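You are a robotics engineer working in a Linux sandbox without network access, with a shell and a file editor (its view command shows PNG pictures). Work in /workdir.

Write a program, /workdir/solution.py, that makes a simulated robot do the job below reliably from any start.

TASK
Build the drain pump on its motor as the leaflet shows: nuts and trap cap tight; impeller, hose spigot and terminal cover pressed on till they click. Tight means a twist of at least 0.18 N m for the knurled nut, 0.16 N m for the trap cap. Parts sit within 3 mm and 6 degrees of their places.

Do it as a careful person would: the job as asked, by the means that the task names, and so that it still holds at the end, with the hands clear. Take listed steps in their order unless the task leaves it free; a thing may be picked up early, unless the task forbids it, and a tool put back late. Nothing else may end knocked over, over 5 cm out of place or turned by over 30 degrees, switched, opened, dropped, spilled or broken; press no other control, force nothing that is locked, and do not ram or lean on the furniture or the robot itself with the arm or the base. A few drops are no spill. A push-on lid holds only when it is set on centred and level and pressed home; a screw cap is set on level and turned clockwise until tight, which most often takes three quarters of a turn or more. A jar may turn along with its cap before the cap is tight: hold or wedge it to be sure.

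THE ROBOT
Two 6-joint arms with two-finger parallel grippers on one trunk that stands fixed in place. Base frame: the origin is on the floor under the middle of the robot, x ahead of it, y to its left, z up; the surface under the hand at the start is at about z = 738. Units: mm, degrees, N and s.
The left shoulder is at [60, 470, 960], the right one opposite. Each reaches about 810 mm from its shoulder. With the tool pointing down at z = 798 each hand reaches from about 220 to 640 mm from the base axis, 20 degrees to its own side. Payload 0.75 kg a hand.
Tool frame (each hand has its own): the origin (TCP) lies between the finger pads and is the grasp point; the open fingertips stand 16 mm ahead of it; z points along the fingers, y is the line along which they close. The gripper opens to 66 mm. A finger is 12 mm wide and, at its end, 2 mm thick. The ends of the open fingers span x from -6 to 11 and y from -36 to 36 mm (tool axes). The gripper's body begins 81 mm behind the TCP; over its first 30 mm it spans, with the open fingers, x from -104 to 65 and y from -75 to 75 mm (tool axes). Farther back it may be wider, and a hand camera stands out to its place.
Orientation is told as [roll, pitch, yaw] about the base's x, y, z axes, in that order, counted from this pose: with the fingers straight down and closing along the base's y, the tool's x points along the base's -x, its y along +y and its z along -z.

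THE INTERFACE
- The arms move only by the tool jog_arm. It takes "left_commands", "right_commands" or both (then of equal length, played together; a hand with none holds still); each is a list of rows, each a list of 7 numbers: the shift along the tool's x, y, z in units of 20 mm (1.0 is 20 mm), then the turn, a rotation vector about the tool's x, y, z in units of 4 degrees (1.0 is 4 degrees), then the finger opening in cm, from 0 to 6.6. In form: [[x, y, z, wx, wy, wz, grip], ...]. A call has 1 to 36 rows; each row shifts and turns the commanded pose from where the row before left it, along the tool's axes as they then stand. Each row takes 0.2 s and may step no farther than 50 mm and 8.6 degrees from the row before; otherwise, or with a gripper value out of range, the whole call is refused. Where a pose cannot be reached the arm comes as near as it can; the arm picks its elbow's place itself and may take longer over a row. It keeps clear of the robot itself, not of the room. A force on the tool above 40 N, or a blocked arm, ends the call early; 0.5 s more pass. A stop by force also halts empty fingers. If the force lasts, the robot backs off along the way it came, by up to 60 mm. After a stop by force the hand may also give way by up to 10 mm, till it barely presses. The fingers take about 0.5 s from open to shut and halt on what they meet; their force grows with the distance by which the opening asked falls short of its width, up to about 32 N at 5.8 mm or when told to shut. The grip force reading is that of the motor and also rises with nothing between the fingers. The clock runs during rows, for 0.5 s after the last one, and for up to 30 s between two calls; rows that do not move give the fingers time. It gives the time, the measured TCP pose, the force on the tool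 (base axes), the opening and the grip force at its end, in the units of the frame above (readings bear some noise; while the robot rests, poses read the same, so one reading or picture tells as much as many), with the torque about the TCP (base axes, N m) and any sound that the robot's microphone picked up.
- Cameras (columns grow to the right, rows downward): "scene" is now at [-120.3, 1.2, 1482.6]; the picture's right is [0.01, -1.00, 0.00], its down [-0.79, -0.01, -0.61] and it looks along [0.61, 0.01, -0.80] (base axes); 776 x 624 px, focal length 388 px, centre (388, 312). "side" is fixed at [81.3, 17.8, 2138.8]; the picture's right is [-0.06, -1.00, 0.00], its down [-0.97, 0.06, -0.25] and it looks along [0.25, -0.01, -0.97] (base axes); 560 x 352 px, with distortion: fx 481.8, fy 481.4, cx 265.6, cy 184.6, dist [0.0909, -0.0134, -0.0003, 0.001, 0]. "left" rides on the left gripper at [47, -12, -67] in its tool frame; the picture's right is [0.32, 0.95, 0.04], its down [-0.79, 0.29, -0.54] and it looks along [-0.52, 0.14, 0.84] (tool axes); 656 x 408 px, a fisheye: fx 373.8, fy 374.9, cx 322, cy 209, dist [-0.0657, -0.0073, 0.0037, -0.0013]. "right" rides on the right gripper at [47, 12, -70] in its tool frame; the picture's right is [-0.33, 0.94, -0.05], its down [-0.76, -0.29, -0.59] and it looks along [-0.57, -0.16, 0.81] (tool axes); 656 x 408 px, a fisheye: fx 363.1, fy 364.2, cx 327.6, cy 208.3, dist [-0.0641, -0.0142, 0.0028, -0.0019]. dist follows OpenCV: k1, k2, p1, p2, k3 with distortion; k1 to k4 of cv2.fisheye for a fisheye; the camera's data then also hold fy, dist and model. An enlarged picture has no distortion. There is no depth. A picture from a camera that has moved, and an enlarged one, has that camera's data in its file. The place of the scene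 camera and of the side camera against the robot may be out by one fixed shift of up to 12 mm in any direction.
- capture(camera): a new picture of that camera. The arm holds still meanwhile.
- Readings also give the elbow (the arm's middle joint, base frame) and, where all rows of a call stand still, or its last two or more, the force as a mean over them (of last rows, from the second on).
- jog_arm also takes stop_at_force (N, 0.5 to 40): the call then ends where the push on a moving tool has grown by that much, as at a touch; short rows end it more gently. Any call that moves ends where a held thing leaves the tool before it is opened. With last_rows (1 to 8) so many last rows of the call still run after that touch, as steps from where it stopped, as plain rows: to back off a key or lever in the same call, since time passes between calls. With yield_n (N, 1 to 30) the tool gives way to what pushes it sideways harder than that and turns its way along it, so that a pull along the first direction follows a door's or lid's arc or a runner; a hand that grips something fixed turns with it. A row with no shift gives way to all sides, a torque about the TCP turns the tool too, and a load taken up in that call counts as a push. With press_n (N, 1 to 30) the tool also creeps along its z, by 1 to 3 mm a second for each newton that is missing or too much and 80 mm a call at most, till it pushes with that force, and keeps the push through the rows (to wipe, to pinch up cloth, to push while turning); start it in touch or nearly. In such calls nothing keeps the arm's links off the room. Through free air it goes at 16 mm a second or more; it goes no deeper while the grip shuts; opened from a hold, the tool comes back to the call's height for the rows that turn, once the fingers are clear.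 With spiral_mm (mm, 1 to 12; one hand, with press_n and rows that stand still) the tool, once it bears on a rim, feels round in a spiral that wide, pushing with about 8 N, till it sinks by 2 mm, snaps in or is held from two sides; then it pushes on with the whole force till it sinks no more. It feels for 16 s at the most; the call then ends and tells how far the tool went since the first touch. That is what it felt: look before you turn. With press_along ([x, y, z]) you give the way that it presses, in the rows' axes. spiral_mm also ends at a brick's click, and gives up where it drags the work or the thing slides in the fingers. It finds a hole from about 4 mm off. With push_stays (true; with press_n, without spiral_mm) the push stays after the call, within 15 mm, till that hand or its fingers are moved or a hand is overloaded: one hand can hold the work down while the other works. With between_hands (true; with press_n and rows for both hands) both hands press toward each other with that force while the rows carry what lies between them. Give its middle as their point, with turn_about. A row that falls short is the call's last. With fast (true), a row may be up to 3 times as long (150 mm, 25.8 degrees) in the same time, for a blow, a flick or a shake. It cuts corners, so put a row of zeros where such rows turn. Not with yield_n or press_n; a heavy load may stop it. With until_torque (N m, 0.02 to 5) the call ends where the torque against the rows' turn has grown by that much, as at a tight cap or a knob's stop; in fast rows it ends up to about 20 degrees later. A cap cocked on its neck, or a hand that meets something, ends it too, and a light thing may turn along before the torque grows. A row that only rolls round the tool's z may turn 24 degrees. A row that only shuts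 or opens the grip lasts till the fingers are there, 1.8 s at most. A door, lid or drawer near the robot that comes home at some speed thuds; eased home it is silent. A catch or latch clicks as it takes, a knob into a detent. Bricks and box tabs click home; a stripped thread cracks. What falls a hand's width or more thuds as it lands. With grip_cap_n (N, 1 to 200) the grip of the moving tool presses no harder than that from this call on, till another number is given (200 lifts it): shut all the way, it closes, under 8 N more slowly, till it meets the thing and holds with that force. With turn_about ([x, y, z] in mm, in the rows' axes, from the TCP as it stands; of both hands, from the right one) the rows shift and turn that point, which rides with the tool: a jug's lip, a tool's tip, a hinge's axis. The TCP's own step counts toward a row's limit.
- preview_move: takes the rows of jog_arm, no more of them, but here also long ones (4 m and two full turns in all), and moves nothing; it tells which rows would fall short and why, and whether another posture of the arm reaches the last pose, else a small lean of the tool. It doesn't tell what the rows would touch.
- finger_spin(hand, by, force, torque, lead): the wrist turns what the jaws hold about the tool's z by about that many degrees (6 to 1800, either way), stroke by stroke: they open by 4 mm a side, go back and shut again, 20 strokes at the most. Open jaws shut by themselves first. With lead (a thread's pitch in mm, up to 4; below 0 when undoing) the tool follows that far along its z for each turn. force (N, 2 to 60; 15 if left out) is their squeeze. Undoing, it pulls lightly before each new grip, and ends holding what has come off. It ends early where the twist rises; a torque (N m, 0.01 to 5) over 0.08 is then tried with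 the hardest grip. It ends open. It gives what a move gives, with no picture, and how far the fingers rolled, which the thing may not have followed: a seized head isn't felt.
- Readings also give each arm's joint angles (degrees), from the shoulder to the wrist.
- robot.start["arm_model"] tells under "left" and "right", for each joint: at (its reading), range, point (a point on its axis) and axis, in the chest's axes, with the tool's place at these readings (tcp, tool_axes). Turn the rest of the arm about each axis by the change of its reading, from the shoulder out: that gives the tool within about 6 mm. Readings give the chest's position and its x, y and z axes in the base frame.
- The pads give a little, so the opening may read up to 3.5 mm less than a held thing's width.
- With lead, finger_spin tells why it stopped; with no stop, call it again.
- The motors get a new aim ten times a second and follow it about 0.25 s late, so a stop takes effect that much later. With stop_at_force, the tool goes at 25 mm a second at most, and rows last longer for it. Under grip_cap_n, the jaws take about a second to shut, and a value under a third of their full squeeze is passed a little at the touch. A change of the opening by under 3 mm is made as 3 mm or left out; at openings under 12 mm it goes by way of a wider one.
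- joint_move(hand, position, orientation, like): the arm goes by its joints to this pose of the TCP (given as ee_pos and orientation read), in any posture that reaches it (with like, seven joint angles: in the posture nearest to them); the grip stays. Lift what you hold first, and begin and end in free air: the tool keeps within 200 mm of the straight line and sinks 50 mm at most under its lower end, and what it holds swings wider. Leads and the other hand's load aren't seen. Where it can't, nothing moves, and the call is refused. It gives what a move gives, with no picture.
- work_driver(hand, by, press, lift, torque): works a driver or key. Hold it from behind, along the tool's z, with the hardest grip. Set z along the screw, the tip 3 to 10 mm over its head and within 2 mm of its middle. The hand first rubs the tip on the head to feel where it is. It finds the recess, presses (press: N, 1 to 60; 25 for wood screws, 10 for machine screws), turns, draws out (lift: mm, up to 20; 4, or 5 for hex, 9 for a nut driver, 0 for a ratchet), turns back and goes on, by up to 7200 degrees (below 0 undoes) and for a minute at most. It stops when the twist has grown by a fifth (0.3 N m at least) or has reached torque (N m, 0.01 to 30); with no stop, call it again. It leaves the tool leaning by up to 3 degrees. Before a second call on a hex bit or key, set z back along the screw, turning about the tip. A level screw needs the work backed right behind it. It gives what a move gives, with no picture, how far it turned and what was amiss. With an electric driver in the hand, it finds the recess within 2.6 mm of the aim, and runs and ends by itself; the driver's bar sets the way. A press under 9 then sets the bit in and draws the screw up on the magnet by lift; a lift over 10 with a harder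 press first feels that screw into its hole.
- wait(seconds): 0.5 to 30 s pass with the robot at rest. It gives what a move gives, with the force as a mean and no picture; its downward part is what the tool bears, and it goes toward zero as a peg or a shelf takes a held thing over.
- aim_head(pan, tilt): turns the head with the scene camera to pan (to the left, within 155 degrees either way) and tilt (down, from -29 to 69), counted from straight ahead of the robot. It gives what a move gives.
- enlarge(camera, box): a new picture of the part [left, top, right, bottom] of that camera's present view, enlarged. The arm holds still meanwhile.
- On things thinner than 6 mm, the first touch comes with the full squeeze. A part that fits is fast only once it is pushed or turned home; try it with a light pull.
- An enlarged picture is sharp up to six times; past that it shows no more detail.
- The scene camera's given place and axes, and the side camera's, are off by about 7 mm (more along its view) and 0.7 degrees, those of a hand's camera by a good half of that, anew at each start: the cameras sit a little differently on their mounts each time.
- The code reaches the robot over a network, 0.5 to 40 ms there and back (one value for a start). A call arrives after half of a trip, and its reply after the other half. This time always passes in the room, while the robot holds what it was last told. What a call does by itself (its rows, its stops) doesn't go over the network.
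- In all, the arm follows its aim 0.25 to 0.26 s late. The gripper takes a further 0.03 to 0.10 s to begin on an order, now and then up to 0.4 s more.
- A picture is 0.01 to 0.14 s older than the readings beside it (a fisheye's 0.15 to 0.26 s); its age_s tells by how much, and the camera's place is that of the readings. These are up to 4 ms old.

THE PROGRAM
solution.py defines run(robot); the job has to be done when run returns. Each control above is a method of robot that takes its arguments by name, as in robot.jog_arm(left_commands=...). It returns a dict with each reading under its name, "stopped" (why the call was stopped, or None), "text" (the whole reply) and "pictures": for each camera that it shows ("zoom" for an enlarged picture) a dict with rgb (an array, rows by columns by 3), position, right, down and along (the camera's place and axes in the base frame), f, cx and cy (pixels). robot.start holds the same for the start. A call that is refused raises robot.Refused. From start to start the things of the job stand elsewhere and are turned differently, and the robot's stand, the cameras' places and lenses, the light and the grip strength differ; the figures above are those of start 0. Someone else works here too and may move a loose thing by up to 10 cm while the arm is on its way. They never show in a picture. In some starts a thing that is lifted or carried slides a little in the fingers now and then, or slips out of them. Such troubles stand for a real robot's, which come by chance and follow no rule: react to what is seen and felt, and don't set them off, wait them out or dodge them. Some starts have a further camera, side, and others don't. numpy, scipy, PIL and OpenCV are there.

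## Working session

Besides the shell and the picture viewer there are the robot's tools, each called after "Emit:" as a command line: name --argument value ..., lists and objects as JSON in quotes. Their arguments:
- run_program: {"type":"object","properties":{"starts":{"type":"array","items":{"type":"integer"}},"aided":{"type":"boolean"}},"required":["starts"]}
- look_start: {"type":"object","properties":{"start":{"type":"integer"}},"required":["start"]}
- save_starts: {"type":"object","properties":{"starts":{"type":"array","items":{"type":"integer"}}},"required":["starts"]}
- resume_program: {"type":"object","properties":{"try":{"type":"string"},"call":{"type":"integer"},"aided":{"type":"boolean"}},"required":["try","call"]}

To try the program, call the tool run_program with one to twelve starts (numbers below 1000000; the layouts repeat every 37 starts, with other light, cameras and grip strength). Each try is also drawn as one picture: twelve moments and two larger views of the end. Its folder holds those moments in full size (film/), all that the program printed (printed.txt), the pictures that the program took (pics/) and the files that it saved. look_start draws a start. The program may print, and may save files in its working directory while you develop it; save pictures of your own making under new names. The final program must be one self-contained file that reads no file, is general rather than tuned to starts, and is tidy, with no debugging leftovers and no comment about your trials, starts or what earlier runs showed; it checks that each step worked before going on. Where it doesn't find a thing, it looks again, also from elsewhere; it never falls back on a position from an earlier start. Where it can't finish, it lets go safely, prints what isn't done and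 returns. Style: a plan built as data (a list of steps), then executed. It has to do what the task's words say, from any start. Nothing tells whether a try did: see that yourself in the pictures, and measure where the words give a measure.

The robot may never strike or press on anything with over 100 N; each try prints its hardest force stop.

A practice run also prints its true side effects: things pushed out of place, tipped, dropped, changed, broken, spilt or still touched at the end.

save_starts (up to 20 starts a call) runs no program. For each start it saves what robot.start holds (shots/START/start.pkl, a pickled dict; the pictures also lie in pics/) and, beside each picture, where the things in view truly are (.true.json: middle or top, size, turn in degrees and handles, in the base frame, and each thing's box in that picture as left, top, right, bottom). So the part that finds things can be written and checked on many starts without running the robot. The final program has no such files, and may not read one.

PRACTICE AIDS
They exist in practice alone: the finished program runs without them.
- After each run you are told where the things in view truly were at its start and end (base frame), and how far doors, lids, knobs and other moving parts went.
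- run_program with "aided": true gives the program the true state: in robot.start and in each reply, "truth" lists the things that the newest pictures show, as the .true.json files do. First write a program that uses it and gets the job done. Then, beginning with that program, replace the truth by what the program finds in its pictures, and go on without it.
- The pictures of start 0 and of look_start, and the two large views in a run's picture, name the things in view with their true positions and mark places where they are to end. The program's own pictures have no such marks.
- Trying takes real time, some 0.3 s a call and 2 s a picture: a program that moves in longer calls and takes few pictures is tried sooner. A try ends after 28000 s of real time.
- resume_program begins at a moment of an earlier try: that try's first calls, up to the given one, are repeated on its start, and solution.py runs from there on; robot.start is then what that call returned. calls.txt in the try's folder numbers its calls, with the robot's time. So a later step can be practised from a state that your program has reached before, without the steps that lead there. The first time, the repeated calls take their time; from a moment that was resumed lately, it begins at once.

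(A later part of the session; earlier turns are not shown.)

View /workdir/runs/104_start32/pics/133_zoom.png

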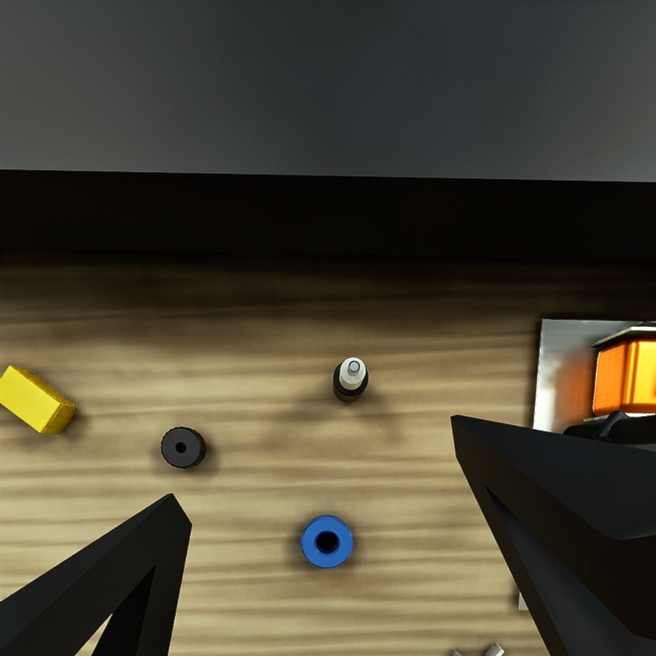

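View /workdir/runs/104_start32/pics/126_zoom.png

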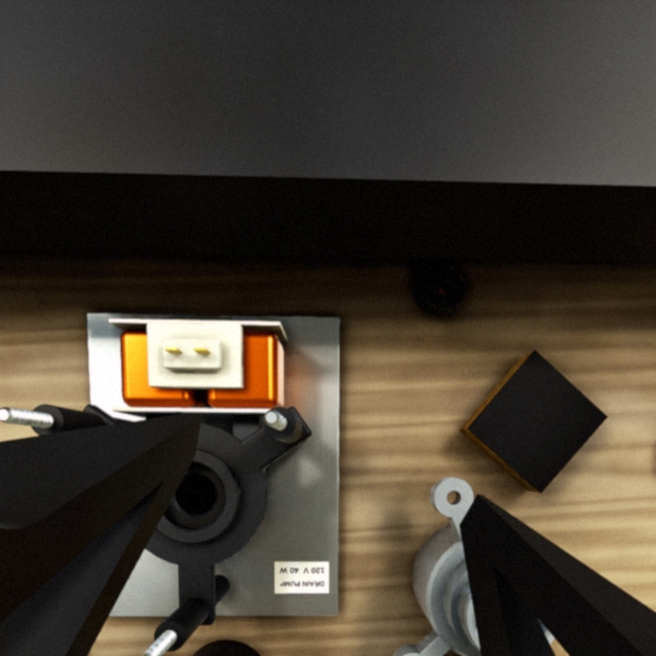

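```bash
cd /workdir && cat runs/104_start32/pics/126_zoom.json; echo; cat off.py; cat src/g_world.py; cat src/c_parts.py
```

```text
{"position": [281.2, 127.8, 1012.5], "right": [0.0029, 0.9999, 0.0114], "down": [0.9981, -0.0036, 0.0616], "along": [0.0616, 0.0112, -0.9981], "f": 454.1, "cx": 352.3, "cy": 499.4, "age_s": 0.202}
import sys,glob,os
sys.path.insert(0,'/workdir')
exec(''.join(open(f).read() for f in sorted(glob.glob('/workdir/src/*.py')))); exec(open('/workdir/devtail.py').read())
def log(*a): print(*a)
def load(run,cp): return restore(None,'/workdir/runs/%s/cp/%s.pkl'%(run,cp))


# ---------------------------------------------------------------- the things on the bench

# Points on the robot's own stand: its front edge, and the turret under each shoulder.
STAND = np.array([(181, y, z) for y in range(-600, 601, 10) for z in (775, 790, 805, 820, 835)]
                 + [(60, y, z) + 88 * toward(angle * DEG) for y in (-470, 470) for z in (850, 880, 910) for angle in range(-90, 91, 9)])


class Thing:
    """A part that rides on the table, on a hand or on the motor. `step` is the one that fitted it."""
    step = None

    def __init__(self, kind, bench):
        self.kind, self.bench, self.parent, self.anchor = kind, bench, None, None

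    @property
    def keys(self):
        return [self] + self.parent.keys

    @property
    def shapes(self):
        """The models that it may look like: in the fingers, the seal gives more or less."""
        return [self.kind.model] + [squeezed_seal(dent) for dent in (1, 1.7, 2.4) if self.kind.model is SEAL and isinstance(self.parent, Arm)]

    @property
    def loose(self):
        return self.parent is self.bench and self is not self.bench.motor

    def put(self, parent, where, shifts, turns):
        """Notes a new pose, unsure by so many mm and degrees in the parent's axes."""
        self.parent, self.anchor = parent, inv(parent.pose()) @ where
        self.bench.belief.reset(self, 0, np.zeros(6))
        self.loosen(shifts, turns)

    def loosen(self, shifts, turns):
        self.bench.belief.loosen(self, np.r_[np.broadcast_to(shifts, 3), np.broadcast_to(turns, 3) * DEG])

    def pose(self):
        step = self.bench.belief[self]
        return self.parent.pose() @ pose(self.anchor[:3, 3] + step[:3], rot(step[3:]) @ self.anchor[:3, :3])

    def middle(self):
        return apply(self.pose(), Z * self.kind.model.height * self.bench.scale / 2)

    def cloud(self, where=None):
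        return apply(self.pose() if where is None else where, self.kind.model.cloud * self.bench.scale)


class Bench:
    """The table and all that is known to stand on it."""
    keys = ["bench"]

    def __init__(self, belief):
        self.motor = Thing(KINDS["motor"], self)
        self.belief, self.things, self.fallen, self.forgotten = belief, [self.motor], [], []
        self.clutter, self.ground = np.zeros((0, 3)), np.zeros((0, 2))
        belief.reset("bench", [1.0, 738.0], [0.05, 7.0])

    @property
    def scale(self):
        return self.belief["bench"][0]

    @property
    def top(self):
        return self.belief["bench"][1]

    @property
    def doubt(self):
        """How unsure the size of a thing in a picture is, as a share."""
        return self.belief.deviation("bench")[0] + 0.01

    def pose(self):
        return pose(Z * self.top)

    def missing(self, kind):
        return (len(STUDS) if kind.model is NUT else 1) - sum(thing.kind is kind for thing in self.things)

    def forget(self, thing, near_by=False):
        self.things.remove(thing)
        self.forgotten.append((thing.kind, thing.pose()[:3, 3], near_by))

    def disbelieves(self, kind, where, score, near_by):
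        """Whether a sighting is too weak, or made from too far, to bring back a thing that was forgotten there."""
        return any(other is kind and norm(place - where[:3, 3]) < 30 and (score < 1.25 or was_near > near_by)
                   for other, place, was_near in self.forgotten)

    def nominal(self, where):
        return pose(where[:3, 3] / self.scale, where[:3, :3])

    def rest(self, thing, where, shift, turn):
        thing.put(self, where, (shift, shift, 0.15), (0.1, 0.1, turn))

    def obstacles(self, *but):
        """Points on everything that a hand has to keep clear of. A block on its edge tips at a touch, so it counts as larger."""
        things = [thing for thing in self.things if thing not in but]
        margin = [thing.cloud()[::2] + 6 * way for thing in things if thing.kind.model is BLOCK and tilt(thing.pose()) > 45 for way in (X, Y, -X, -Y, 2 * Z)]
        return np.vstack([STAND, self.clutter, *margin] + [thing.cloud() for thing in things])

    def sighted(self, eye, thing):
        """A function that gives the thing's pose before this eye, and the keys of all that it depends on."""
        return lambda: self.nominal(inv(eye.camera()) @ thing.pose()), list(dict.fromkeys(eye.keys + thing.keys + self.keys))

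    def match(self, eye, view, thing, search=True):
        """Fits a thing's model to a picture, near where it is thought to be."""
        (predict, keys), camera, model = self.sighted(eye, thing), inv(eye.camera()), thing.kind.model
        sight = unit(apply(camera, thing.middle()))
        others = [(other.kind.model, self.nominal(camera @ other.pose())) for other in self.things if other is not thing
                  and norm(np.cross(sight, apply(camera, other.middle()))) < model.radius + other.kind.model.radius + 35]
        self.shown = others, predict()  # dev
        if model is GASKET: dump(view, thing, predict(), 1.3 * self.belief.spread(predict, keys), others, search)  # dev
        if model is GASKET and view.f > 4 * norm(predict()[:3, 3]):
            # The ring is never quite round, so it is matched at a third of a millimetre to the pixel.
            view = view.only_red(3 * norm(predict()[:3, 3]))
        spread, fits = 1.3 * self.belief.spread(predict, keys), []
        for shape in thing.shapes:
            rough = (view.find if search else view.refine)(shape, predict(), spread, others)
            fits.append(view.refine(shape, rough.pose, spread_about(pose(Z * model.height / 2), 2.0, 1.5), others, widths=(2.0, 1.1)))
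        DEV.shape = thing.shapes[np.argmax([fit.support for fit in fits])]  # dev
        if len(fits) > 1: log("  shapes", np.array([fit.support for fit in fits]))  # dev
        return max(fits, key=lambda fit: fit.support)

    def see(self, eye, view, thing, least=0.33, search=True):
        """Learns from a picture of a thing; False if it is not there."""
        fit, model = self.match(eye, view, thing, search), thing.kind.model
        # The bare terminal block has much the same edges as its cover, but is white.
        bare = model is COVER and thing.parent is self.motor and view.yellow(apply(fit.pose, model.cloud)) < 0.2
        seen = fit.support > least and fit.count > 25 and not bare and self.belief.update(
            *self.sighted(eye, thing), fit, max(model.radius, model.height / 3), 0.8 if model in RUBBER else 0.16)
        show(view, thing, fit, self.shown[0], seen, self.shown[1])  # dev
        if model is COVER: log("  yellow", view.yellow(apply(fit.pose, model.cloud)))  # dev
        return seen

    def see_among(self, eye, view, thing, guesses):
        """Sees a thing near whichever of these poses suits the picture best."""
        def support(where):
            thing.put(thing.parent, where, 3, 6)
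            log("  among", tilt(where), self.match(eye, view, thing).support)  # dev
            return self.match(eye, view, thing).support

        thing.put(thing.parent, max(guesses, key=support), 3, 6)
        return self.see(eye, view, thing)


# ---------------------------------------------------------------- the pump, at its nominal size

STUDS = [tuple(60 * toward(angle * DEG)[:2]) for angle in (90, -35, 215)]
AXIS, OUTLET, TERMINALS = (0, 0), tuple(62 * toward(28 * DEG)[:2]), (0, -72.2)
COIL = np.array(list(itertools.product((-43, 43), (-92, -46), (8, 44))))


def turned_part(*outline):
    return Model([(0, 0, outline)])


@functools.lru_cache(maxsize=None)
def squeezed_seal(dent, inner=7.3, outer=16.2, height=15):
    """The shaft seal when it is pressed in from both sides along y, so that it bulges along x."""
    def radius(round_radius, angle):
        return round_radius + dent * (0.45 * math.cos(angle) ** 2 - math.sin(angle) ** 2)

    angles = np.linspace(0, 2 * math.pi, 25)
    rims = [[radius(r, a) * toward(a) + z * Z for a in angles] for r in (inner, outer) for z in (0.4, height - 0.4)]
    return Model(blockers=[(radius(inner, a) + 0.5, radius(outer, a) - 0.7, -outer / 8, outer / 8, 0.4, height - 0.4, a) for a in angles[1:]],
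                 lines=[pair for rim in rims for pair in zip(rim, rim[1:])])


MOTOR = Model(
    [(0, 0, [(24, 6), (24, 46.6), (37, 46.6), (37, 54), (23.9, 54), (23.9, 56.8), (17.4, 56.8), (17, 45), (11, 45), (11, 12)])]
    + [(x, y, [(6.9, 6), (6.9, 90.3), (3, 90.3), (3, 114), (2.2, 115), (0, 115)]) for x, y in STUDS],
    [(-75, 75, -105, 80, 5.5, 6, 0), (-24.2, 24.2, -90, -56, 42, 45.7, 0), (-14.2, 14.2, -79.3, -65, 45.7, 51.4, 0),
     (-44, 44, -90.4, -88.6, 6, 44.2, 0), (-44, 44, -45.3, -43.5, 6, 44.2, 0),
     (4, 10, -72.5, -71.9, 51.4, 60.8, 0), (-10, -4, -72.5, -71.9, 51.4, 60.8, 0)]
    + [(30, 68.5, -8.5, 8.5, 47, 53.7, heading(stud)) for stud in STUDS],
    [(-40, 40, -88, -46, 7, 42, 0), (-31, 31, -44, 12, 14, 35, 0), (-28, 28, -95, -90, 14, 35, 0)])
HOUSING = Model(
    [(0, 0, [(29.5, 0), (37, 0), (37, 46), (35, 48), (28, 48), (28, 64), (24, 64), (24, 75), (23, 76), (20.4, 76),
             (18.9, 74.5), (18.9, 42.4), (11.6, 42.4), (11.6, 40), (29.5, 40), (29.5, 0)]),
     (*OUTLET, [(0, 16), (16.6, 16), (16.6, 38), (13, 38), (13, 52.5), (12, 53.6), (10.6, 53.6), (9.4, 52.4), (9.4, 34), (0, 34)])]
    + [(x, y, [(3.7, 36), (10.6, 36), (10.6, 48), (3.7, 48), (3.7, 36)]) for x, y in STUDS],
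    [(33, 54, -4.9, 4.9, 36.4, 47.6, heading(stud)) for stud in STUDS],
    [(33, 50, -8, 8, 18, 36, heading(OUTLET))])
ROTOR = turned_part((0, 0), (8, 0), (9.9, 2), (9.9, 32.3), (9.2, 33), (6.5, 33), (6.5, 53.9), (5.3, 55.1), (3, 55.1),
                    (3, 63.3), (2.2, 64.2), (0, 64.2))
SEAL = turned_part((6.9, 0), (15.4, 0), (16.4, 1), (16.4, 14), (15.4, 15), (8.15, 15), (6.9, 13.75), (6.9, 0))
IMPELLER = Model([(0, 0, [(0, 0), (8, 0), (8, 20.5), (6.5, 22), (0, 22)])],
                 [(7, 22, -1.45, 1.45, 0.1, 11.8, yaw * DEG) for yaw in (45, 135, 225, 315)])
GASKET = turned_part((25, 0), (28.2, 0), (28.95, 0.8), (28.95, 7.4), (28.35, 8), (25.75, 8), (25, 7.2), (25, 0))
RUBBER = (GASKET, SEAL)
NUT = turned_part((3.25, 0), (7, 0), (7, 5.2), (12.4, 5.2), (12.4, 14.95), (11.35, 16), (3.25, 16), (3.25, 0))
VALVE = turned_part((0, 0), (8, 0), (8.95, 1), (8.95, 20), (8.95, 22.5), (6, 26), (0, 26))
SPIGOT = turned_part((14.5, 0), (16.5, 0), (16.5, 29), (14.4, 31), (11.1, 31), (11.1, 51), (10, 52), (7.8, 52), (7.8, 27),
                     (13.4, 27), (13.4, 1.2), (14.5, 0))
STRAINER = turned_part((0, 0), (16.5, 0), (18.55, 1.6), (18.55, 39.4), (17.95, 40), (15.45, 40), (15.45, 3), (0, 3))
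CAP = turned_part((0, 26), (24.5, 26), (24.5, 0), (27.95, 0), (27.95, 27.9), (26.95, 29), (0, 29))
COVER = Model([], [(-17.9, 17.9, -10.9, 10.9, 0.1, 17, 0), (-17.7, 17.7, -10.7, 10.7, 12, 19.8, 0), (-14.7, 14.7, -7.7, 7.7, 0.1, 3, 0)],
              lines=[((x, y, 0), (x, y, 17)) for x in (-15, 15) for y in (-10.9, 10.9)])
BLOCK = Model([(0, 0, [(11, 20.02), (11, 3)])], [(-30, 30, -30, 30, 0, 20, 0)])

WOOD, BLACK, PALE, BLUE, GREEN, RED, YELLOW, UNSEEN = range(8)
# A grip is across the part's axis, which crosses the pads `ahead` of the tool's z. Rubber is held by a `dent`
# of so many mm. A ring is taken by its wall, `aside` of its axis, with the hand leaning outward by `cant` degrees;
# a lug is taken `out` from the axis, across the line of closing.
Grip = namedtuple("Grip", "height width ahead dent cant aside out", defaults=(3.0, 0, 0, 0, 0))
# paint: a colour, then (colour, normal, offset) for what lies beyond a plane;
# postures: (tilt, spin) in degrees in which it can lie, the usual one first;
# period: the turn in degrees after which it fits again, 0 for any turn;
# pinch: the grip to fit the part with; waist: the grip to carry it with; squeeze in N
Kind = namedtuple("Kind", "name model paint postures period pinch waist squeeze", defaults=(None, None, 200))
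UP, SIDE, OVER = (0, 0), (90, 0), (180, 0)
ON_LUGS, ON_NECK = [(78, 90), (89, 207.5)], [(118, 207.5), (128, 90), (147.5, 14), (147.5, 290), (156, 331)]
KINDS = {kind.name: kind for kind in [
    Kind("motor", MOTOR, [BLACK, (RED, -Y, 46), (PALE, -Z, -6.1)], [UP], 360),
    Kind("housing", HOUSING, [PALE], [UP, OVER, *ON_LUGS, *ON_NECK], 360, Grip(59, 56), Grip(59, 56), 30),
    Kind("magnet rotor", ROTOR, [BLACK, (PALE, Z, 33.1)], [UP, SIDE], 0, Grip(50, 13), Grip(28, 20), 15),
    Kind("shaft seal", SEAL, [BLUE], [UP, SIDE], 0, Grip(13, 33, 3, 3.8), Grip(11, 33, 3, 3.8), 10),
    Kind("impeller", IMPELLER, [PALE], [UP, SIDE, (135, 0)], 90, Grip(19.5, 16), Grip(20, 16), 30),
    Kind("gasket ring", GASKET, [RED], [UP, SIDE], 0, Grip(7, 4, 3, 1.8, 14, 27), Grip(7, 4, 3, 1.8, 0, 27)),
    Kind("knurled nut", NUT, [BLACK], [UP, SIDE, OVER], 0, Grip(12.5, 25, 0), Grip(12.5, 25), 30),
    Kind("check valve", VALVE, [RED, (BLACK, Z, 20)], [UP, SIDE, OVER], 0, Grip(22, 18), Grip(16, 18), 12),
    Kind("hose spigot", SPIGOT, [PALE], [SIDE, UP, OVER], 0, Grip(40, 22), Grip(21, 33), 30),
    Kind("coin strainer", STRAINER, [GREEN], [UP, SIDE, OVER], 0, Grip(36, 37), Grip(28, 37), 12),
    Kind("trap cap", CAP, [BLACK], [UP, SIDE, OVER], 0, Grip(16, 56, 0), Grip(16, 56), 25),
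    Kind("terminal cover", COVER, [YELLOW], [UP, SIDE, (90, 90), OVER], 180, Grip(14, 22), Grip(12, 22), 25),
    Kind("rotor block", BLOCK, [WOOD], [UP, SIDE, OVER], 90),
]}


def lying(yaw, tip, spin):
    """The axes of a part in a posture."""
    return rot(Z * yaw * DEG) @ rot(Y * tip * DEG) @ rot(Z * spin * DEG)


def colours_of(kind):
    return kind.paint[:1] + [colour for colour, *_ in kind.paint[1:]]


# ---------------------------------------------------------------- the hand, in the tool's frame

# rail, hand camera, body with the spare camera mount, wrist: (x0, x1, half width, z0, z1)
HAND_BOXES = [(-30, 24, 77, -110, -79), (20, 64, 26, -92, -67), (-118, 24, 29, -150, -98), (-42, 42, 42, -240, -150)]
HAND_CORNERS = np.array([(x, y, z1) for x0, x1, half, _, z1 in HAND_BOXES for x in (x0, x1) for y in (-half, half)])
PINCH = 10.0 * Z


def finger_edges(width):
    """The edges of both fingers that stand out in a hand camera's picture, in the tool's frame."""
    edges = [((-1.27, -0.07, 16), (-15.71, 3.96, -24)), ((8.61, 3.52, 14), (14.25, 15.76, -14)), ((8.21, -0.07, 16), (-1.27, -0.07, 16))]
    return Model(lines=[[(x, side * (width / 2 + y), z) for x, y, z in edge] for edge in edges for side in (-1, 1)])


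def leeway(tool):
    """A shift across the line of closing that keeps the hand off the robot's stand on its way up from this pose."""
    way = np.cross(tool[:3, 1], Z)
    return way * way[0] * np.clip(222 - apply(tool, PINCH)[0], 0, 30)


def hand_room(points, opening):
    """How near a hand comes to any of these points of its tool frame; negative where it meets them."""
    x, y, z = points[:, 0], np.abs(points[:, 1]), points[:, 2]
    back = np.clip(16 - z, 0, 75)
    solids = [(x - 8.5 - 0.25 * back, -1.5 - 0.4 * back - x, y - opening / 2 - np.minimum(2.5 + 0.44 * back, 30), z - 16, -81 - z)]
    solids += [(x0 - x, x - x1, y - half, z0 - z, z - z1) for x0, x1, half, z0, z1 in HAND_BOXES]
    room = 200.0
    for gaps in solids:
        gaps = np.array(gaps)
        room = (np.linalg.norm(np.maximum(gaps, 0), axis=0) + np.minimum(gaps.max(0), 0)).min(initial=room)
    return room
```

```bash
cd /workdir && cat src/b_vision.py; cat devtail.py; cat exp33.py
```

```text
# ---------------------------------------------------------------- solid models

class Model:
    """Turned solids (x, y, outline as (radius, height) pairs, counter-clockwise) and boxes
    (x0, x1, y0, y1, z0, z1, yaw). Blockers are boxes that only hide, lines are bare edges."""

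    def __init__(self, lathes=(), boxes=(), blockers=(), lines=()):
        cones = [(x, y, *a, *b) for x, y, outline in lathes for a, b in zip(outline, outline[1:])]
        cones = np.array(cones, float).reshape(-1, 6)
        flat = np.abs(cones[:, 3] - cones[:, 5]) < 1e-2
        self.discs, self.cones = cones[flat], cones[~flat]
        self.circles = list(dict.fromkeys((x, y, r, z) for x, y, outline in lathes for r, z in outline if r > 0))
        self.boxes = [np.array(box, float) for box in (*boxes, *blockers)]
        self.lines = [(np.array(a, float), np.array(b, float)) for a, b in lines]
        for box in boxes:
            corners = np.array(list(itertools.product(box[0:2], box[2:4], box[4:6]))) @ rot(Z * box[6]).T
            self.lines += [(corners[i], corners[i | bit]) for i in range(8) for bit in (1, 2, 4) if not i & bit]
        cloud = [self.edges(np.array([0, 0, 1e4]), 5.0)[0]]
        for x, y, r0, z0, r1, z1 in self.cones:
            for share in np.linspace(0, 1, int(abs(z1 - z0) / 9) + 2)[1:-1]:
                ring = np.linspace(0, 2 * math.pi, int(r0) + 3, endpoint=False)
                cloud.append([(r0 + share * (r1 - r0)) * toward(a) + (x, y, z0 + share * (z1 - z0)) for a in ring])
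        self.cloud = np.vstack(cloud)
        self.height, self.radius = self.cloud[:, 2].max(), np.hypot(*self.cloud[:, :2].T).max()

    def edges(self, eye, step):
        """Points and directions along all creases and along the outlines seen from the eye."""
        points, tangents = [], []
        for x, y, r, z in self.circles:
            a = np.linspace(0, 2 * math.pi, max(10, int(6.28 * r / step + 0.37)), endpoint=False) + z
            points.append(np.c_[x + r * np.cos(a), y + r * np.sin(a), 0 * a + z])
            tangents.append(np.c_[-np.sin(a), np.cos(a), 0 * a])
        lines = list(self.lines)
        for x, y, r0, z0, r1, z1 in self.cones:
            cosine = (r0 + (r1 - r0) * (eye[2] - z0) / (z1 - z0)) / (math.hypot(eye[0] - x, eye[1] - y) + 1e-9)
            if abs(cosine) < 0.97 and abs(z1 - z0) > 2.5:
                for sign in (-1, 1):
                    out = toward(heading(eye - (x, y, 0)) + sign * math.acos(cosine))
                    lines.append(((r0 + 0.01) * out + (x, y, z0), (r1 + 0.01) * out + (x, y, z1)))
        for a, b in lines:
            count = int(norm(b - a) / step + 0.37)
            points.append(a + np.outer((np.arange(count) + 0.5) / max(count, 1), b - a))
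            tangents.append(np.tile(unit(b - a), (count, 1)))
        return np.vstack(points), np.vstack(tangents)

    def first_hit(self, eye, points):
        """Share of the way from the eye to each point at which the model is first met."""
        d = points - eye
        d[np.abs(d) < 1e-9] = 1e-9
        dx, dy, dz = d[:, :1], d[:, 1:2], d[:, 2:]
        best = np.full(len(d), np.inf)
        if len(self.discs):
            x, y, r0, z0, r1, _ = self.discs.T
            t = (z0 - eye[2]) / dz
            rr = (eye[0] - x + t * dx) ** 2 + (eye[1] - y + t * dy) ** 2
            best = np.where((t > 0) & ((rr - r0 ** 2) * (rr - r1 ** 2) <= 0), t, np.inf).min(1)
        if len(self.cones):
            x, y, r0, z0, r1, z1 = self.cones.T
            k = (r1 - r0) / (z1 - z0)
            ex, ey, er = eye[0] - x, eye[1] - y, r0 + k * (eye[2] - z0)
            a = dx ** 2 + dy ** 2 - (k * dz) ** 2 + 1e-12
            b = ex * dx + ey * dy - er * k * dz
            gap = b * b - a * (ex ** 2 + ey ** 2 - er ** 2)
            root = np.sqrt(np.abs(gap))
            for t in ((-b - root) / a, (-b + root) / a):
                z = eye[2] + t * dz
                best = np.minimum(best, np.where((gap > 0) & (t > 0) & ((z - z0) * (z - z1) <= 0), t, np.inf).min(1))
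        for box in self.boxes:
            r = rot(Z * box[6])
            way = d @ r + 1e-12
            low, high = (box[0:6:2] - eye @ r) / way, (box[1:6:2] - eye @ r) / way
            near, far = np.minimum(low, high).max(1), np.maximum(low, high).min(1)
            best = np.minimum(best, np.where((near < far) & (near > 0), near, np.inf))
        return best

    def hides(self, eye, points):
        return self.first_hit(eye, points) < 1 - 0.25 / np.linalg.norm(points - eye, axis=1)


# ---------------------------------------------------------------- pictures and edge fitting

Fit = namedtuple("Fit", "pose information support count")


class View:
    """An undistorted picture. All poses in here are in the camera's frame."""
    BINS = 8

    def __init__(self, picture):
        self.rgb = picture["rgb"]
        self.f, self.centre = float(picture["f"]), np.array([picture["cx"], picture["cy"]], float) - 0.5
        u, _, vt = np.linalg.svd(np.c_[picture["right"], picture["down"], picture["along"]])
        self.told = pose(picture["position"], u @ vt)
        self.size = np.array(self.rgb.shape[1::-1])
        self.free = np.ones(self.rgb.shape[:2], np.uint8)
        tone = cv2.GaussianBlur(self.rgb.astype(np.float32), (0, 0), 0.8)
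        self.tone = np.sqrt((tone + 6) / (np.percentile(tone[::8, ::8], 90) + 30))
        self._distances = None

    def only_red(self, f):
        """A coarser copy with this focal length, in which all that is not red is plain."""
        size = np.round(self.size * f / self.f).astype(int)
        k, rgb = size[0] / self.size[0], cv2.resize(self.rgb, size, interpolation=cv2.INTER_AREA)
        red = np.clip((np.log(rgb + 8.0) @ (1, -1.3, 0.3) - 0.38) / 0.3, 0, 1)[..., None]
        (cx, cy), (right, down, along, position) = k * (self.centre + 0.5), self.told[:3].T
        copy = View(dict(rgb=red * rgb + (1 - red) * (20, 110, 110), f=k * self.f, cx=cx, cy=cy, right=right, down=down, along=along, position=position))
        copy.free = cv2.resize(self.free, size)
        return copy

    def project(self, points):
        return self.f * points[..., :2] / np.maximum(points[..., 2:], 1.0) + self.centre

    def ray(self, pixels):
        flat = (np.asarray(pixels, float) - self.centre) / self.f
        return np.concatenate([flat, np.ones_like(flat[..., :1])], -1)

    def shows(self, points):
        uv = self.project(points)
        inside = (points[:, 2] > 5) & (uv > 3).all(1) & (uv < self.size - 4).all(1)
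        uv = np.clip(uv, 0, self.size - 1).astype(int)
        return inside & (self.free[uv[:, 1], uv[:, 0]] > 0)

    def tints(self, points):
        u, v = self.project(points[self.shows(points)]).astype(int).T
        return np.log(self.rgb[v, u] + 8.0).T

    def yellow(self, points):
        """The share of these points that appear on yellow."""
        r, g, b = self.tints(points)
        return np.sum((g - b > 0.45) & (r - g < 0.45)) / max(len(r), 1)

    def red(self, points):
        r, g, b = self.tints(points)
        return np.sum(r - 1.3 * g + 0.3 * b > 0.55) / max(len(r), 1)

    def reddest(self, but):
        """Rays through the reddest fiftieth of the picture, outside the outline of these points."""
        redness = cv2.blur(np.log(self.rgb + 8.0) @ (1, -1.3, 0.3), (7, 7))
        cv2.fillConvexPoly(redness, cv2.convexHull(self.project(but).clip(-9000, 9000).astype(np.int32)), 0)
        return unit(self.ray(np.argwhere(redness >= np.percentile(redness, 98))[:, ::-1]))

    def distances(self):
        """For each edge direction, the distance in pixels to the nearest clear edge, at half size."""
        if self._distances is None:
            half = cv2.resize(self.tone, None, fx=0.5, fy=0.5, interpolation=cv2.INTER_AREA)
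            gx, gy = cv2.Sobel(half, -1, 1, 0), cv2.Sobel(half, -1, 0, 1)
            best = (gx ** 2 + gy ** 2).argmax(2)[..., None]
            gx, gy = (np.take_along_axis(g, best, 2)[..., 0] for g in (gx, gy))
            edge = cv2.Canny((gx * 1000).astype(np.int16), (gy * 1000).astype(np.int16), 170, 330, L2gradient=True) > 0
            angle = np.arctan2(gy, gx) / math.pi * self.BINS
            self._distances = 2 * np.stack([
                cv2.distanceTransform(np.uint8(~(edge & (np.abs(wrap(angle - k, self.BINS)) < 0.95))), cv2.DIST_L2, 3)
                for k in range(self.BINS)]).clip(0, 500)
        return self._distances

    def samples(self, model, where, others, spacing):
        """Visible edge points of the model: pixels, normals and the pixels' change with a twist."""
        eye = inv(where)[:3, 3]
        points, tangents = model.edges(eye, spacing * norm(eye) / self.f)
        for test in [lambda p: ~self.shows(apply(where, p)), lambda p: model.hides(eye, p)] + [
                lambda p, m=m, t=inv(t): m.hides(t[:3, 3], apply(t @ where, p)) for m, t in others]:
            keep = ~test(points)
            points, tangents = points[keep], tangents[keep]
        seen = apply(where, points)
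        uv = self.project(seen)
        along = unit(self.project(seen + 0.01 * tangents @ where[:3, :3].T) - uv)
        moves = [np.tile(axis, (len(points), 1)) for axis in (X, Y, Z)] + [np.cross(axis, points) for axis in (X, Y, Z)]
        moves = np.stack(moves, 1) @ where[:3, :3].T
        change = (self.project(seen[:, None] + 1e-4 * moves) - uv[:, None]) * 1e4
        return uv, np.c_[-along[:, 1], along[:, 0]], change

    def edges_across(self, uv, normals, reach, count=4):
        """The strongest edges along each normal: their offsets and weights."""
        steps = np.arange(-reach - 2, reach + 3, dtype=np.float32)
        along = np.c_[normals[:, 1], -normals[:, 0]]
        strips = [cv2.remap(self.tone, ((uv + k * along)[:, None] + steps[None, :, None] * normals[:, None]).astype(np.float32),
                            None, cv2.INTER_LINEAR, borderMode=cv2.BORDER_REPLICATE) for k in (-2.5, -1, 1, 2.5)]
        mean = sum(strips) / 4
        slope = np.linalg.norm(mean[:, 2:] - mean[:, :-2], axis=2)
        slant = np.linalg.norm(strips[2] - strips[1], axis=2)[:, 2:-2]
        left, mid, right = slope[:, :-2], slope[:, 1:-1], slope[:, 2:]
        strength = np.where((mid > left) & (mid >= right) & (slant < 0.5 * mid + 0.01) & (mid > 0.03), mid, 0)
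        offsets = steps[2:-2] + np.clip(0.5 * (left - right) / (left - 2 * mid + right - 1e-9), -0.5, 0.5)
        top = np.argsort(-strength, 1)[:, :count]
        strength = np.take_along_axis(strength, top, 1)
        return np.take_along_axis(offsets, top, 1), strength ** 2 / (strength ** 2 + 0.12 ** 2)

    def search(self, model, where, spread, others=(), tries=2500):
        """Likely poses round `where`; the columns of spread are twists of one standard deviation."""
        uv, normals, change = self.samples(model, where, others, 7)
        if len(uv) < 12:
            return where
        random = np.random.default_rng(0)
        some = random.permutation(len(uv))[:220]
        uv, normals = uv[some], normals[some]
        change = np.einsum("nkc,kj->jnc", change[some], spread).reshape(spread.shape[1], -1)
        bins = np.round(np.arctan2(normals[:, 1], normals[:, 0]) / math.pi * self.BINS).astype(int) % self.BINS
        maps = self.distances()
        axes, gains, _ = np.linalg.svd(change / math.sqrt(len(uv)), full_matrices=False)
        crowd = random.normal(size=(tries, len(gains))) * 1.2
        crowd[0] = 0
        width = max(gains[0] * 0.3, 3.0)
        while True:
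            at = ((uv.ravel() + crowd @ change) * 0.5 + 0.25).astype(np.int32)
            gap = maps[bins, at[:, 1::2].clip(0, maps.shape[1] - 1), at[:, 0::2].clip(0, maps.shape[2] - 1)]
            score = (1 / (1 + (gap / np.float32(width)) ** 2)).mean(1) - 0.002 * (crowd ** 2).sum(1)
            best = crowd[np.argsort(-score)[:30]]
            if width < 2.5:
                return where @ twist(spread @ best[0])
            jitter = random.normal(size=(30, 25, len(gains))) * np.minimum(0.45 * width / (gains + 1e-9), 0.6)
            jitter[:, 0] = 0
            crowd = (best[:, None] + jitter @ axes.T).reshape(-1, len(gains))
            width *= 0.72

    def refine(self, model, where, spread, others=(), start=None, widths=(4.0, 2.0, 1.1)):
        """Least-squares fit of the model's edges to the picture's, with `where` and spread as the prior."""
        state = np.zeros(spread.shape[1])
        if start is not None:
            state = np.linalg.lstsq(spread, untwist(inv(where) @ start), rcond=None)[0]
        for width in widths:
            uv, normals, change = self.samples(model, where @ twist(spread @ state), others, 3 + 1.5 * width)
            if len(uv) < 12:
                return Fit(where, np.zeros((6, 6)), 0.0, 0)
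            offsets, strength = self.edges_across(uv, normals, int(3 * width + 1))
            full = np.einsum("nkc,nc->nk", change, normals)
            slope, step = full @ spread, np.zeros(len(state))
            trust = min(1.0, 60 / len(uv)) / (0.6 * width) ** 2
            for _ in range(6):
                miss = offsets - (slope @ step)[:, None]
                near = strength * np.exp(-0.5 * (miss / width) ** 2)
                weights = near / (near.sum(1, keepdims=True) + 0.25)
                weight = trust * weights.sum(1)
                step += np.linalg.solve(slope.T @ (slope * weight[:, None]) + np.eye(len(state)),
                                        trust * slope.T @ (weights * miss).sum(1) - state - step)
            state += step
        support = float(((np.abs(miss) < 1.6) * np.sqrt(strength)).max(1).mean())
        return Fit(where @ twist(spread @ state), full.T @ (full * weight[:, None]), support, len(uv))

    def find(self, model, where, spread, others=()):
        """The better of the fits that begin at the expected pose and at the searched one."""
        starts = [None, self.search(model, where, spread, others)]
        return max((self.refine(model, where, spread, others, start) for start in starts), key=lambda fit: fit.support)


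def spread_about(frame, shifts, turns):
    """Twists of a model that is uncertain by shifts (mm) along and turns (degrees) about the axes
    of `frame`, a pose in the model's own frame."""
    axes, origin = frame[:3, :3].T, frame[:3, 3]
    columns = [np.r_[axis * size, 0, 0, 0] for axis, size in zip(axes, np.broadcast_to(shifts, 3)) if size]
    columns += [np.r_[np.cross(origin, axis), axis] * size * DEG for axis, size in zip(axes, np.broadcast_to(turns, 3)) if size]
    return np.array(columns).T


def meeting(points, eye, rays, low, high, seed):
    """A pose, with its origin between low and high, in which the points meet most of these rays from the eye."""
    random, rays = np.random.default_rng(seed), rays @ eye[:3, :3].T
    rays, low, high = random.permutation(rays)[:60], (*low, -1.4, -1.4), (*high, 1.4, 1.4)
    crowd = random.uniform(low, high, (3000, 5))
    for width in (16, 11, 8, 6, 4, 4, 3, 3):
        axes = Rotation.from_rotvec(np.c_[crowd[:, 3:], np.zeros(len(crowd))]).as_matrix()
        cosines = (unit(crowd[:, None, :3] - eye[:3, 3] + points @ axes.transpose(0, 2, 1)) @ rays.T).max(1)
        best = crowd[np.argsort(-(1 / (1 + (1 - cosines ** 2) * (150 / width) ** 2)).sum(1))[:12]]
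        crowd = np.vstack([best, np.repeat(best, 50, 0) + random.normal(size=(600, 5)) * width * (0.3, 0.3, 0.5, 0.02, 0.02)]).clip(low, high)
    return twist(np.r_[best[0], 0])
import pickle,time,io,os,sys,types,traceback
np.set_printoptions(precision=2,suppress=True,linewidth=200)
DEV=types.SimpleNamespace(n=0,t=0,pic=0,file=None,truth=None,job=None,heads=set())
def log(*a):
    if DEV.file is None: DEV.file=open('log.txt','w')
    print('%d %.0f'%(DEV.n,DEV.t),*[round(float(x),2) if isinstance(x,(float,np.floating)) else x for x in a],file=DEV.file,flush=True)
def show(view,thing,fit,others,seen,before):
    if not hasattr(view,'im'):
        DEV.pic+=1; view.no=DEV.pic; view.im=(255*(view.rgb[:,:,::-1]/255.)**.65).astype(np.uint8).copy()
        cv2.drawContours(view.im,cv2.findContours(1-view.free,cv2.RETR_LIST,cv2.CHAIN_APPROX_SIMPLE)[0],-1,(160,80,0),1)
    for p in view.samples(DEV.shape,fit.pose,others,9)[0]: cv2.circle(view.im,(int(p[0]*16),int(p[1]*16)),14,(0,255,0) if seen else (0,0,255),-1,cv2.LINE_AA,4)
    os.makedirs('v',exist_ok=True); cv2.imwrite('v/%03d.jpg'%view.no,view.im)
    log('  see',view.no,thing.kind.name,'ok' if seen else 'NO',fit.support,fit.count,(untwist(inv(before)@fit.pose)*[1,1,1,57.3,57.3,57.3]).round(1),'range',100*(norm(apply(fit.pose,Z*thing.kind.model.height/2))/norm(apply(before,Z*thing.kind.model.height/2))-1),type(thing.parent).__name__,round(norm(before[:3,3])))
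class Spy:
    def __init__(s,r): s.r=r; s.start=r.start; s.Refused=r.Refused
    def __getattr__(s,k):
        def f(**kw):
            o=getattr(s.r,k)(**kw); DEV.n+=1; DEV.t=o.get('t',DEV.t); DEV.truth=o.get('truth') or DEV.truth
            odd={k:v for k,v in o.items() if v and not k.startswith(('left','right','chest','head')) and k not in('t','text','pictures','truth')}
            if odd: log('   !',k,odd)
            head=o.get('text','').split('t: ')[0].strip() if k in('jog_arm','joint_move') else ''
            if head and head not in DEV.heads: DEV.heads.add(head); log('   !!',head[:300])
            return o
        return f
SHARED={**{('kind',k):v for k,v in KINDS.items()},**{('model',k):v.model for k,v in KINDS.items()}}
def checkpoint(job,name):
    class P(pickle.Pickler):
        def persistent_id(s,o):
            if isinstance(o,Spy): return 'robot'
            if isinstance(o,type) and globals().get(o.__name__) is o: return ('class',o.__name__)
            if isinstance(o,(Kind,Model)): return next(k for k,v in SHARED.items() if v is o)
    os.makedirs('cp',exist_ok=True)
    with open('cp/%s.pkl'%name,'wb') as f: P(f).dump((DEV.n,DEV.pic,job))
    log('CHECKPOINT',name,'call',DEV.n)
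def restore(robot,path):
    class U(pickle.Unpickler):
        def persistent_load(s,k): return robot if k=='robot' else globals()[k[1]] if k[0]=='class' else SHARED[k]
    DEV.n,DEV.pic,job=U(open(path,'rb')).load()
    job.twists=getattr(job,'twists',{}); job.origins=getattr(job,'origins',{}); job.bench.forgotten=[]
    for a in job.arms: a.clicked=getattr(a,'clicked',False)
    for t in job.bench.things: t.step=t.step and PLAN[PLAN.index(t.step)]
    return job
NAMES={'pump motor':'motor','pump housing':'housing'}
def get_truth(job):
    T=job.robot.capture(camera='scene').get('truth') or []
    for t in T: t['name']=NAMES.get(t['name'],t['name'])
    return T
def truth_report(job,step):
    T=DEV.truth or []
    m=[t for t in T if t['name'].endswith('motor')]
    if not m: return
    m=m[0]; s=m['size'][1]/185; M=upright([*m['centre'][:2],m['foot_top_z'][0]],m['yaw']*DEG)@pose([0,12.5*s,0])
    for t in T:
        c=apply(inv(M),t['centre'])/s-(*step.site,step.seat+KINDS[step.part].model.height/2)-np.array([5.8,12.8,0])*(step.part=='housing')
        if NAMES.get(t['name'],t['name'])==step.part and norm(c[:2])<50: log('  TRUTH',step.part,c.round(1),'tilt',t.get('tilt'),'yaw',t.get('yaw'),'motor',m['centre'][:2],m['yaw'])
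def truth_moves(job):
    if not DEV.truth: return
    for t in get_truth(job):
        e=[th.middle()-t['centre'] for th in job.bench.things if th.kind.name==t['name'] and th.parent]
        if t['name'] in KINDS and min(map(norm,e),default=99)>(22 if t['name'] in('motor','housing') else 10): log('  MOVED',t['name'],t['centre'],'tilt',t.get('tilt'),'by',min(map(norm,e),default=None))
def spied(f):
    return lambda robot: f(Spy(robot))
def resumed(path,first,last=13):
    def g(robot):
        job=restore(Spy(robot),path.replace('startK','start'+os.getcwd().split('start')[-1]))
        if first=='p': job.attempt(job.arrange)
        for i in range(0 if first=='p' else first,last):
            checkpoint(job,i); job.attempt(job.fit,PLAN[i])
        checkpoint(job,last); job.stand_down()
    return g
def guarded(f):
    def g(robot):
        try: f(robot)
        except Exception as e: log(traceback.format_exc(limit=-4)); print('EXC',repr(e)[:150])
    return g
def dump(view,thing,where,spread,others,search):
    if getattr(view,'dumped',0) or view.size[0]>1500: return
    view.dumped=1; os.makedirs('gd',exist_ok=True)
    names={id(k.model):n for n,k in KINDS.items()}
    pickle.dump(dict(png=cv2.imencode('.png',view.rgb)[1],f=view.f,centre=view.centre,told=view.told,free=cv2.imencode('.png',view.free)[1],where=where,spread=spread,others=[(names[id(m)],t) for m,t in others],parent=type(thing.parent).__name__),open('gd/%04d.pkl'%DEV.n,'wb'))
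def experiment(robot):
    job=restore(robot,'/workdir/runs/101_start119/cp/3.pkl'); b=job.bench; K=KINDS['gasket ring']
    for a in job.arms: a.read(robot.start); a.home(); job.parked.add(a)
    b.fallen.append(K); job.survey()
    job.attempt(job.fit,PLAN[3]); job.stand_down()
```

```bash
cd /workdir && cat src/f_arm.py | sed -n 1,221p
```

```text
# ---------------------------------------------------------------- one arm

class Trouble(Exception):
    """A move or a check did not come out as it should."""


class Slip(Trouble):
    """A held thing has left the fingers."""


class Arm:
    """Drives one hand to true poses, allowing for the arm's errors and its joints' friction."""
    # joint zeros, joint gains, sag, link lengths, shoulder shift, shoulder tilt
    ERRORS = np.r_[np.array([1.5, 1.5, 1.5, 3, 2, 2]) * DEG, [0.007] * 6, [0.6 * DEG] * 2, 1.5, 1.5, 1.5, [3.0] * 3, [0.4 * DEG] * 2]
    SLACK = np.r_[[0.35] * 3, [0.08 * DEG] * 3]
    STIFFNESS = np.array([43.0, 125, 160, 12, 42, 9]) * 1000    # N mm per radian
    FRICTION = np.array([0.13, 1.25, 0.52, 0.12, 0.28, 0.2]) * DEG
    SAG = np.array([0, -1.5, -0.45, 0, 0, 0]) * DEG
    WIDE = 66.0

    def __init__(self, robot, belief, side):
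        self.robot, self.belief, self.side = robot, belief, side
        self.sign = 1 if side == "left" else -1
        self.shoulder = np.add(robot.start["chest position"], robot.start["arm_model"][side]["point"][1])
        self.parking = pose((280, 500 * self.sign, 1070), FINGERS_DOWN)
        self.keys = [(side, "errors"), (side, "slack"), (side, "mount")]
        for key, deviation in zip(self.keys, (self.ERRORS, self.SLACK, np.r_[[3.5] * 3, [0.3 * DEG] * 3])):
            belief.reset(key, 0, deviation)
        self.q, self.opening, self.holding, self.clicked, self.trim = None, self.WIDE, 0.0, False, np.zeros((2, 6))
        self.read(robot.start)
        self.aimed(self.q + self.band(self.q).mean(0))
        self.lens = robot.start["pictures"][side]
        self.bracket = inv(forward(self.q, self.shoulder)) @ View(self.lens).told

    def read(self, reply):
        side = self.side
        axes = Rotation.from_euler("xyz", reply[side + "_orientation"], degrees=True).as_matrix() @ FINGERS_DOWN
        q = inverse(pose(reply[side + "_ee_pos"], axes), self.shoulder)
        joints = np.delete(reply[side + "_joint angles"], 2) * DEG * [-self.sign, 1, 1, -self.sign, 1, -self.sign]
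        q = joints if q is None or np.abs(q - joints).max() > 0.5 * DEG else q
        if self.q is not None:
            self.belief.fade(self.keys[1], math.exp(-0.05 - norm(q - self.q) / (25 * DEG)), self.SLACK)
        self.q, self.reply, self.width = q, reply, reply[side + "_width"]
        self.clicked |= "snap" in (reply.get("heard") or "")

    def aimed(self, q, adrift=True):
        """Notes the joint angles that the robot aims at; while it is adrift they are a guess."""
        self.aim, self.sent, self.adrift = q, forward(q, self.shoulder), adrift

    def pose(self, q=None):
        """The true pose of the tool at these joint readings."""
        q = self.q if q is None else q
        zeros, gains, sag, longer, shift, tilt = np.split(self.belief[self.keys[0]], [6, 12, 14, 17, 20])
        true = q + zeros + gains * (q - (0, 0.5, 1.2, 0, 1.5, 0))
        true[1:3] += sag * (self.load(q)[1:3] - 1)
        result = turned(forward(true, self.shoulder + shift, longer), (*tilt, 0), self.shoulder)
        return result @ twist(self.belief[self.keys[1]])

    def zeros(self):
        return self.belief[self.keys[0]][:6]

    def mount(self):
        return self.bracket @ twist(self.belief[self.keys[2]])

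    def camera(self):
        return self.pose() @ self.mount()

    def joints_for(self, target, give=0.0):
        """The joint readings that put the tool truly at this pose, or None. A joint may end at its limit, `give` short."""
        aim = shifted(target, -self.belief[self.keys[0]][17:20])
        for _ in range(4):
            q = inverse(aim, self.shoulder)
            if q is None:
                return None
            q = q - self.zeros()
            miss = target @ inv(self.pose(q))
            aim = miss @ aim
            if norm(apply(miss, target[:3, 3]) - target[:3, 3]) < 0.02:
                break
        return q.clip(JOINT_LOW, JOINT_HIGH) if (q > JOINT_LOW - give).all() and (q < JOINT_HIGH + give).all() else None

    def raised(self, tool, height):
        """This pose at no less than that height, drawn in if it would be out of reach."""
        tool = shifted(tool, Z * max(0.0, height - tool[2, 3]))
        wrist = tool[:3, 3] - HAND_LENGTH * tool[:3, 2] - self.shoulder
        return shifted(tool, -toward(heading(wrist)) * max(0.0, norm(wrist[:2]) - math.sqrt(max(596 ** 2 - wrist[2] ** 2, 0))))

    @staticmethod
    def load(q):
        """Weight borne by each joint, as a share of that with the arm well out."""
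        forearm = math.sin(q[1] + q[2])
        return np.array([1, 0.75 * math.sin(q[1] + 0.2) + 0.46 * forearm, forearm, 1, 1, 1])

    def band(self, q):
        """How far the command leads each joint when it turns down and when it turns up."""
        load = self.load(q)
        return self.trim + self.SAG * load + np.outer((-1, 1), self.FRICTION * (0.42 + 0.58 * load))

    def strain(self, q, force):
        """The joints' deflection under a force at the fingertips."""
        wrench = np.r_[force, np.cross(16 * self.pose(q)[:3, 2], force)]
        return jacobian(q + self.zeros(), self.shoulder).T @ wrench / self.STIFFNESS

    def call(self, rows, **options):
        rows = [[*map(float, row / np.repeat([20, 4], 3)), self.opening / 10] for row in rows]
        self.read(self.robot.jog_arm(**{self.side + "_commands": rows}, **options))
        if self.reply["stopped"]:
            self.aimed(self.q)
            raise (Slip if "left the tool" in self.reply["stopped"] else Trouble)(f"the {self.side} arm was {self.reply['stopped']}")

    def home(self):
        """Goes to the parking place by its joints, after which the commanded pose is known exactly."""
        self.read(self.robot.joint_move(hand=self.side, position=self.parking[:3, 3].tolist(), orientation=[0, 0, 0]))
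        self.aimed(inverse(self.parking, self.shoulder), adrift=False)

    def torque(self):
        """The torque that resists a clockwise roll."""
        return -float(self.reply[self.side + "_torque"] @ forward(self.q, self.shoulder)[:3, 2])

    def grip(self, opening, squeeze=200):
        self.opening = float(np.clip(opening, 0, self.WIDE))
        self.call(np.zeros((2, 6)), grip_cap_n=squeeze)

    def command(self, aims):
        """Sends joint commands as rows. The robot takes rows to 0.1 mm and 0.01 degrees, so each
        row makes up for the rounding of the one before."""
        rows, aims = [], list(aims)
        while aims:
            way, step = aims[0] - self.aim, untwist(inv(self.sent) @ forward(aims[0], self.shoulder))
            count = max(norm(step[:3]) / 46, norm(step[3:]) / (8.2 * DEG), np.abs(way).max() / (12 * DEG))
            if not way[:5].any():
                step[:5], count = 0, abs(way[5]) / (23 * DEG)
            if count > 1:
                aims[:1] = [self.aim + way * share for share in np.linspace(0, 1, int(count) + 2)[1:]]
                continue
            rows.append(np.r_[step[:3].round(1), (step[3:] / DEG).round(2)])
            self.aim, self.sent = aims.pop(0), self.sent @ twist(rows[-1] * np.repeat([1, DEG], 3))
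            if len(rows) == 36 or not aims:
                self.call(rows)
                rows = []

    def roll(self, by):
        """Turns the last joint alone by so many degrees."""
        self.command([self.aim + (0, 0, 0, 0, 0, by * DEG)])

    def shake(self, by=16):
        """Rolls to and fro, which sheds rubber that is barely held or clings to a finger."""
        self.command([self.aim + (0, 0, 0, 0, 0, way * by * DEG) for way in (1, -1, 1, -1, 1, -1, 0)])

    def follow(self, path, push=None):
        """Leads the joints along a path of readings; push (N) builds up along it."""
        aims, at, lead = [], self.q, np.clip(self.aim - self.q, *self.band(self.q))
        for i, q in enumerate(path):
            low, high = self.band(q)
            moving = np.abs(q - at) > 0.05 * DEG
            lead = np.where(moving, np.where(q > at, high, low), lead)
            at = np.where(moving, q, at)
            aims.append(q + lead)
            if push is not None:
                strain = self.strain(q, np.broadcast_to(push, (len(path), 3))[i])
                aims[-1] = q + strain + np.where(moving, lead, np.clip(lead + 2 * strain, low, high))
        self.command(aims)

    def line(self, start, target, step=40.0):
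        """Joint readings along the straight way between two true poses."""
        shift, turn = target[:3, 3] - start[:3, 3], rotvec(target[:3, :3] @ start[:3, :3].T)
        count = int(max(norm(shift) / step, norm(turn) / (7 * DEG))) + 1
        path = [self.joints_for(pose(start[:3, 3] + share * shift, rot(share * turn) @ start[:3, :3]), 20 * DEG)
                for share in np.arange(1, count + 1) / count]
        if any(q is None for q in path):
            raise Trouble("the way is out of reach")
        return path

    def move(self, target, step=15.0, push=None):
        self.follow(self.line(self.pose(), target, step), push)

    def lift(self, by, step=10.0):
        tool = self.pose()
        self.move(self.raised(shifted(tool, leeway(tool) * (tool[2, 3] < 800)), tool[2, 3] + by), step)

    def press(self, force):
        self.follow([self.q] * 2, -force * Z)

    def relax(self):
        """Takes the push out of the joints without moving them."""
        slack = self.q + self.band(self.q).mean(0)
        self.command([(self.aim + slack) / 2, slack])

    def settle(self, target, within, point=PINCH):
        """Backs off upward and comes in again until a point of the tool rests over its place.
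        The joints stick and slip, so every approach ends a little differently."""
        back = np.array([-0.35, -0.7, -0.9, 1.0, 1.6, -1.2]) * DEG
        q = self.line(target, target)[0]
        for attempt in range(9):
            miss = apply(self.pose(), point) - apply(target, point)
            if norm(miss * (1, 1, 0.35)) < within * (1 + 0.12 * attempt) and norm(rotvec(inv(target) @ self.pose())) < 1.2 * within * DEG:
                break
            self.follow([q + back * share for share in (1, 1, 0.6, 0.3, 0.1, 0)])
            gap = np.clip(q - self.q, -DEG, DEG)
            self.trim[(back < 0) * 1, range(6)] += gap * np.where(np.abs(gap) > 0.3 * np.abs(back), 0.6, 0.3)
            self.trim = np.clip(self.trim, -0.7 * DEG, 0.7 * DEG)
        log("  settle", attempt, miss, self.trim[(back < 0) * 1, range(6)] / DEG)  # dev

    def look(self, point, half_angle):
        """An enlarged picture round a point, with the fingers masked out."""
        self.read(self.robot.wait(seconds=0.5))
        x, y, z = apply(inv(self.camera()), point)
        bent = math.atan2(math.hypot(x, y), z) / max(math.hypot(x, y), 1e-6) * self.lens["f"]
        rows, columns = self.lens["rgb"].shape[:2]
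        half = half_angle * DEG * self.lens["f"]
        u, v = np.clip(self.lens["cx"] + bent * x, half, columns - half), np.clip(self.lens["cy"] + bent * y, 20, rows - 20)
        box = [int(u - half), int(v - 20), int(u + half), int(v + 20)]
        view = View(self.robot.enlarge(camera=self.side, box=box)["pictures"]["zoom"])
        outlines = [[(8.8, -0.5, 16.6), (-1.9, -0.5, 16.6), (8.8, 3.2, 16.6), (-28, 7, -56), (18.6, 25, -34), (10, 7, -50), (0, 30, -50)],
                    [(19, 8, -34), (19.5, 28, -34), (21, 30, -39), (21, 30, -46), (20, 8, -44), (0, 8, -56), (0, 44, -56)]]
        for side, outline in itertools.product((-1, 1), outlines):
            corners = apply(inv(self.mount()), [(x, side * (self.width / 2 + y), z) for x, y, z in outline])
            cv2.fillConvexPoly(view.free, cv2.convexHull(view.project(corners).clip(-9000, 9000).astype(np.int32)), 0)
        return view
```

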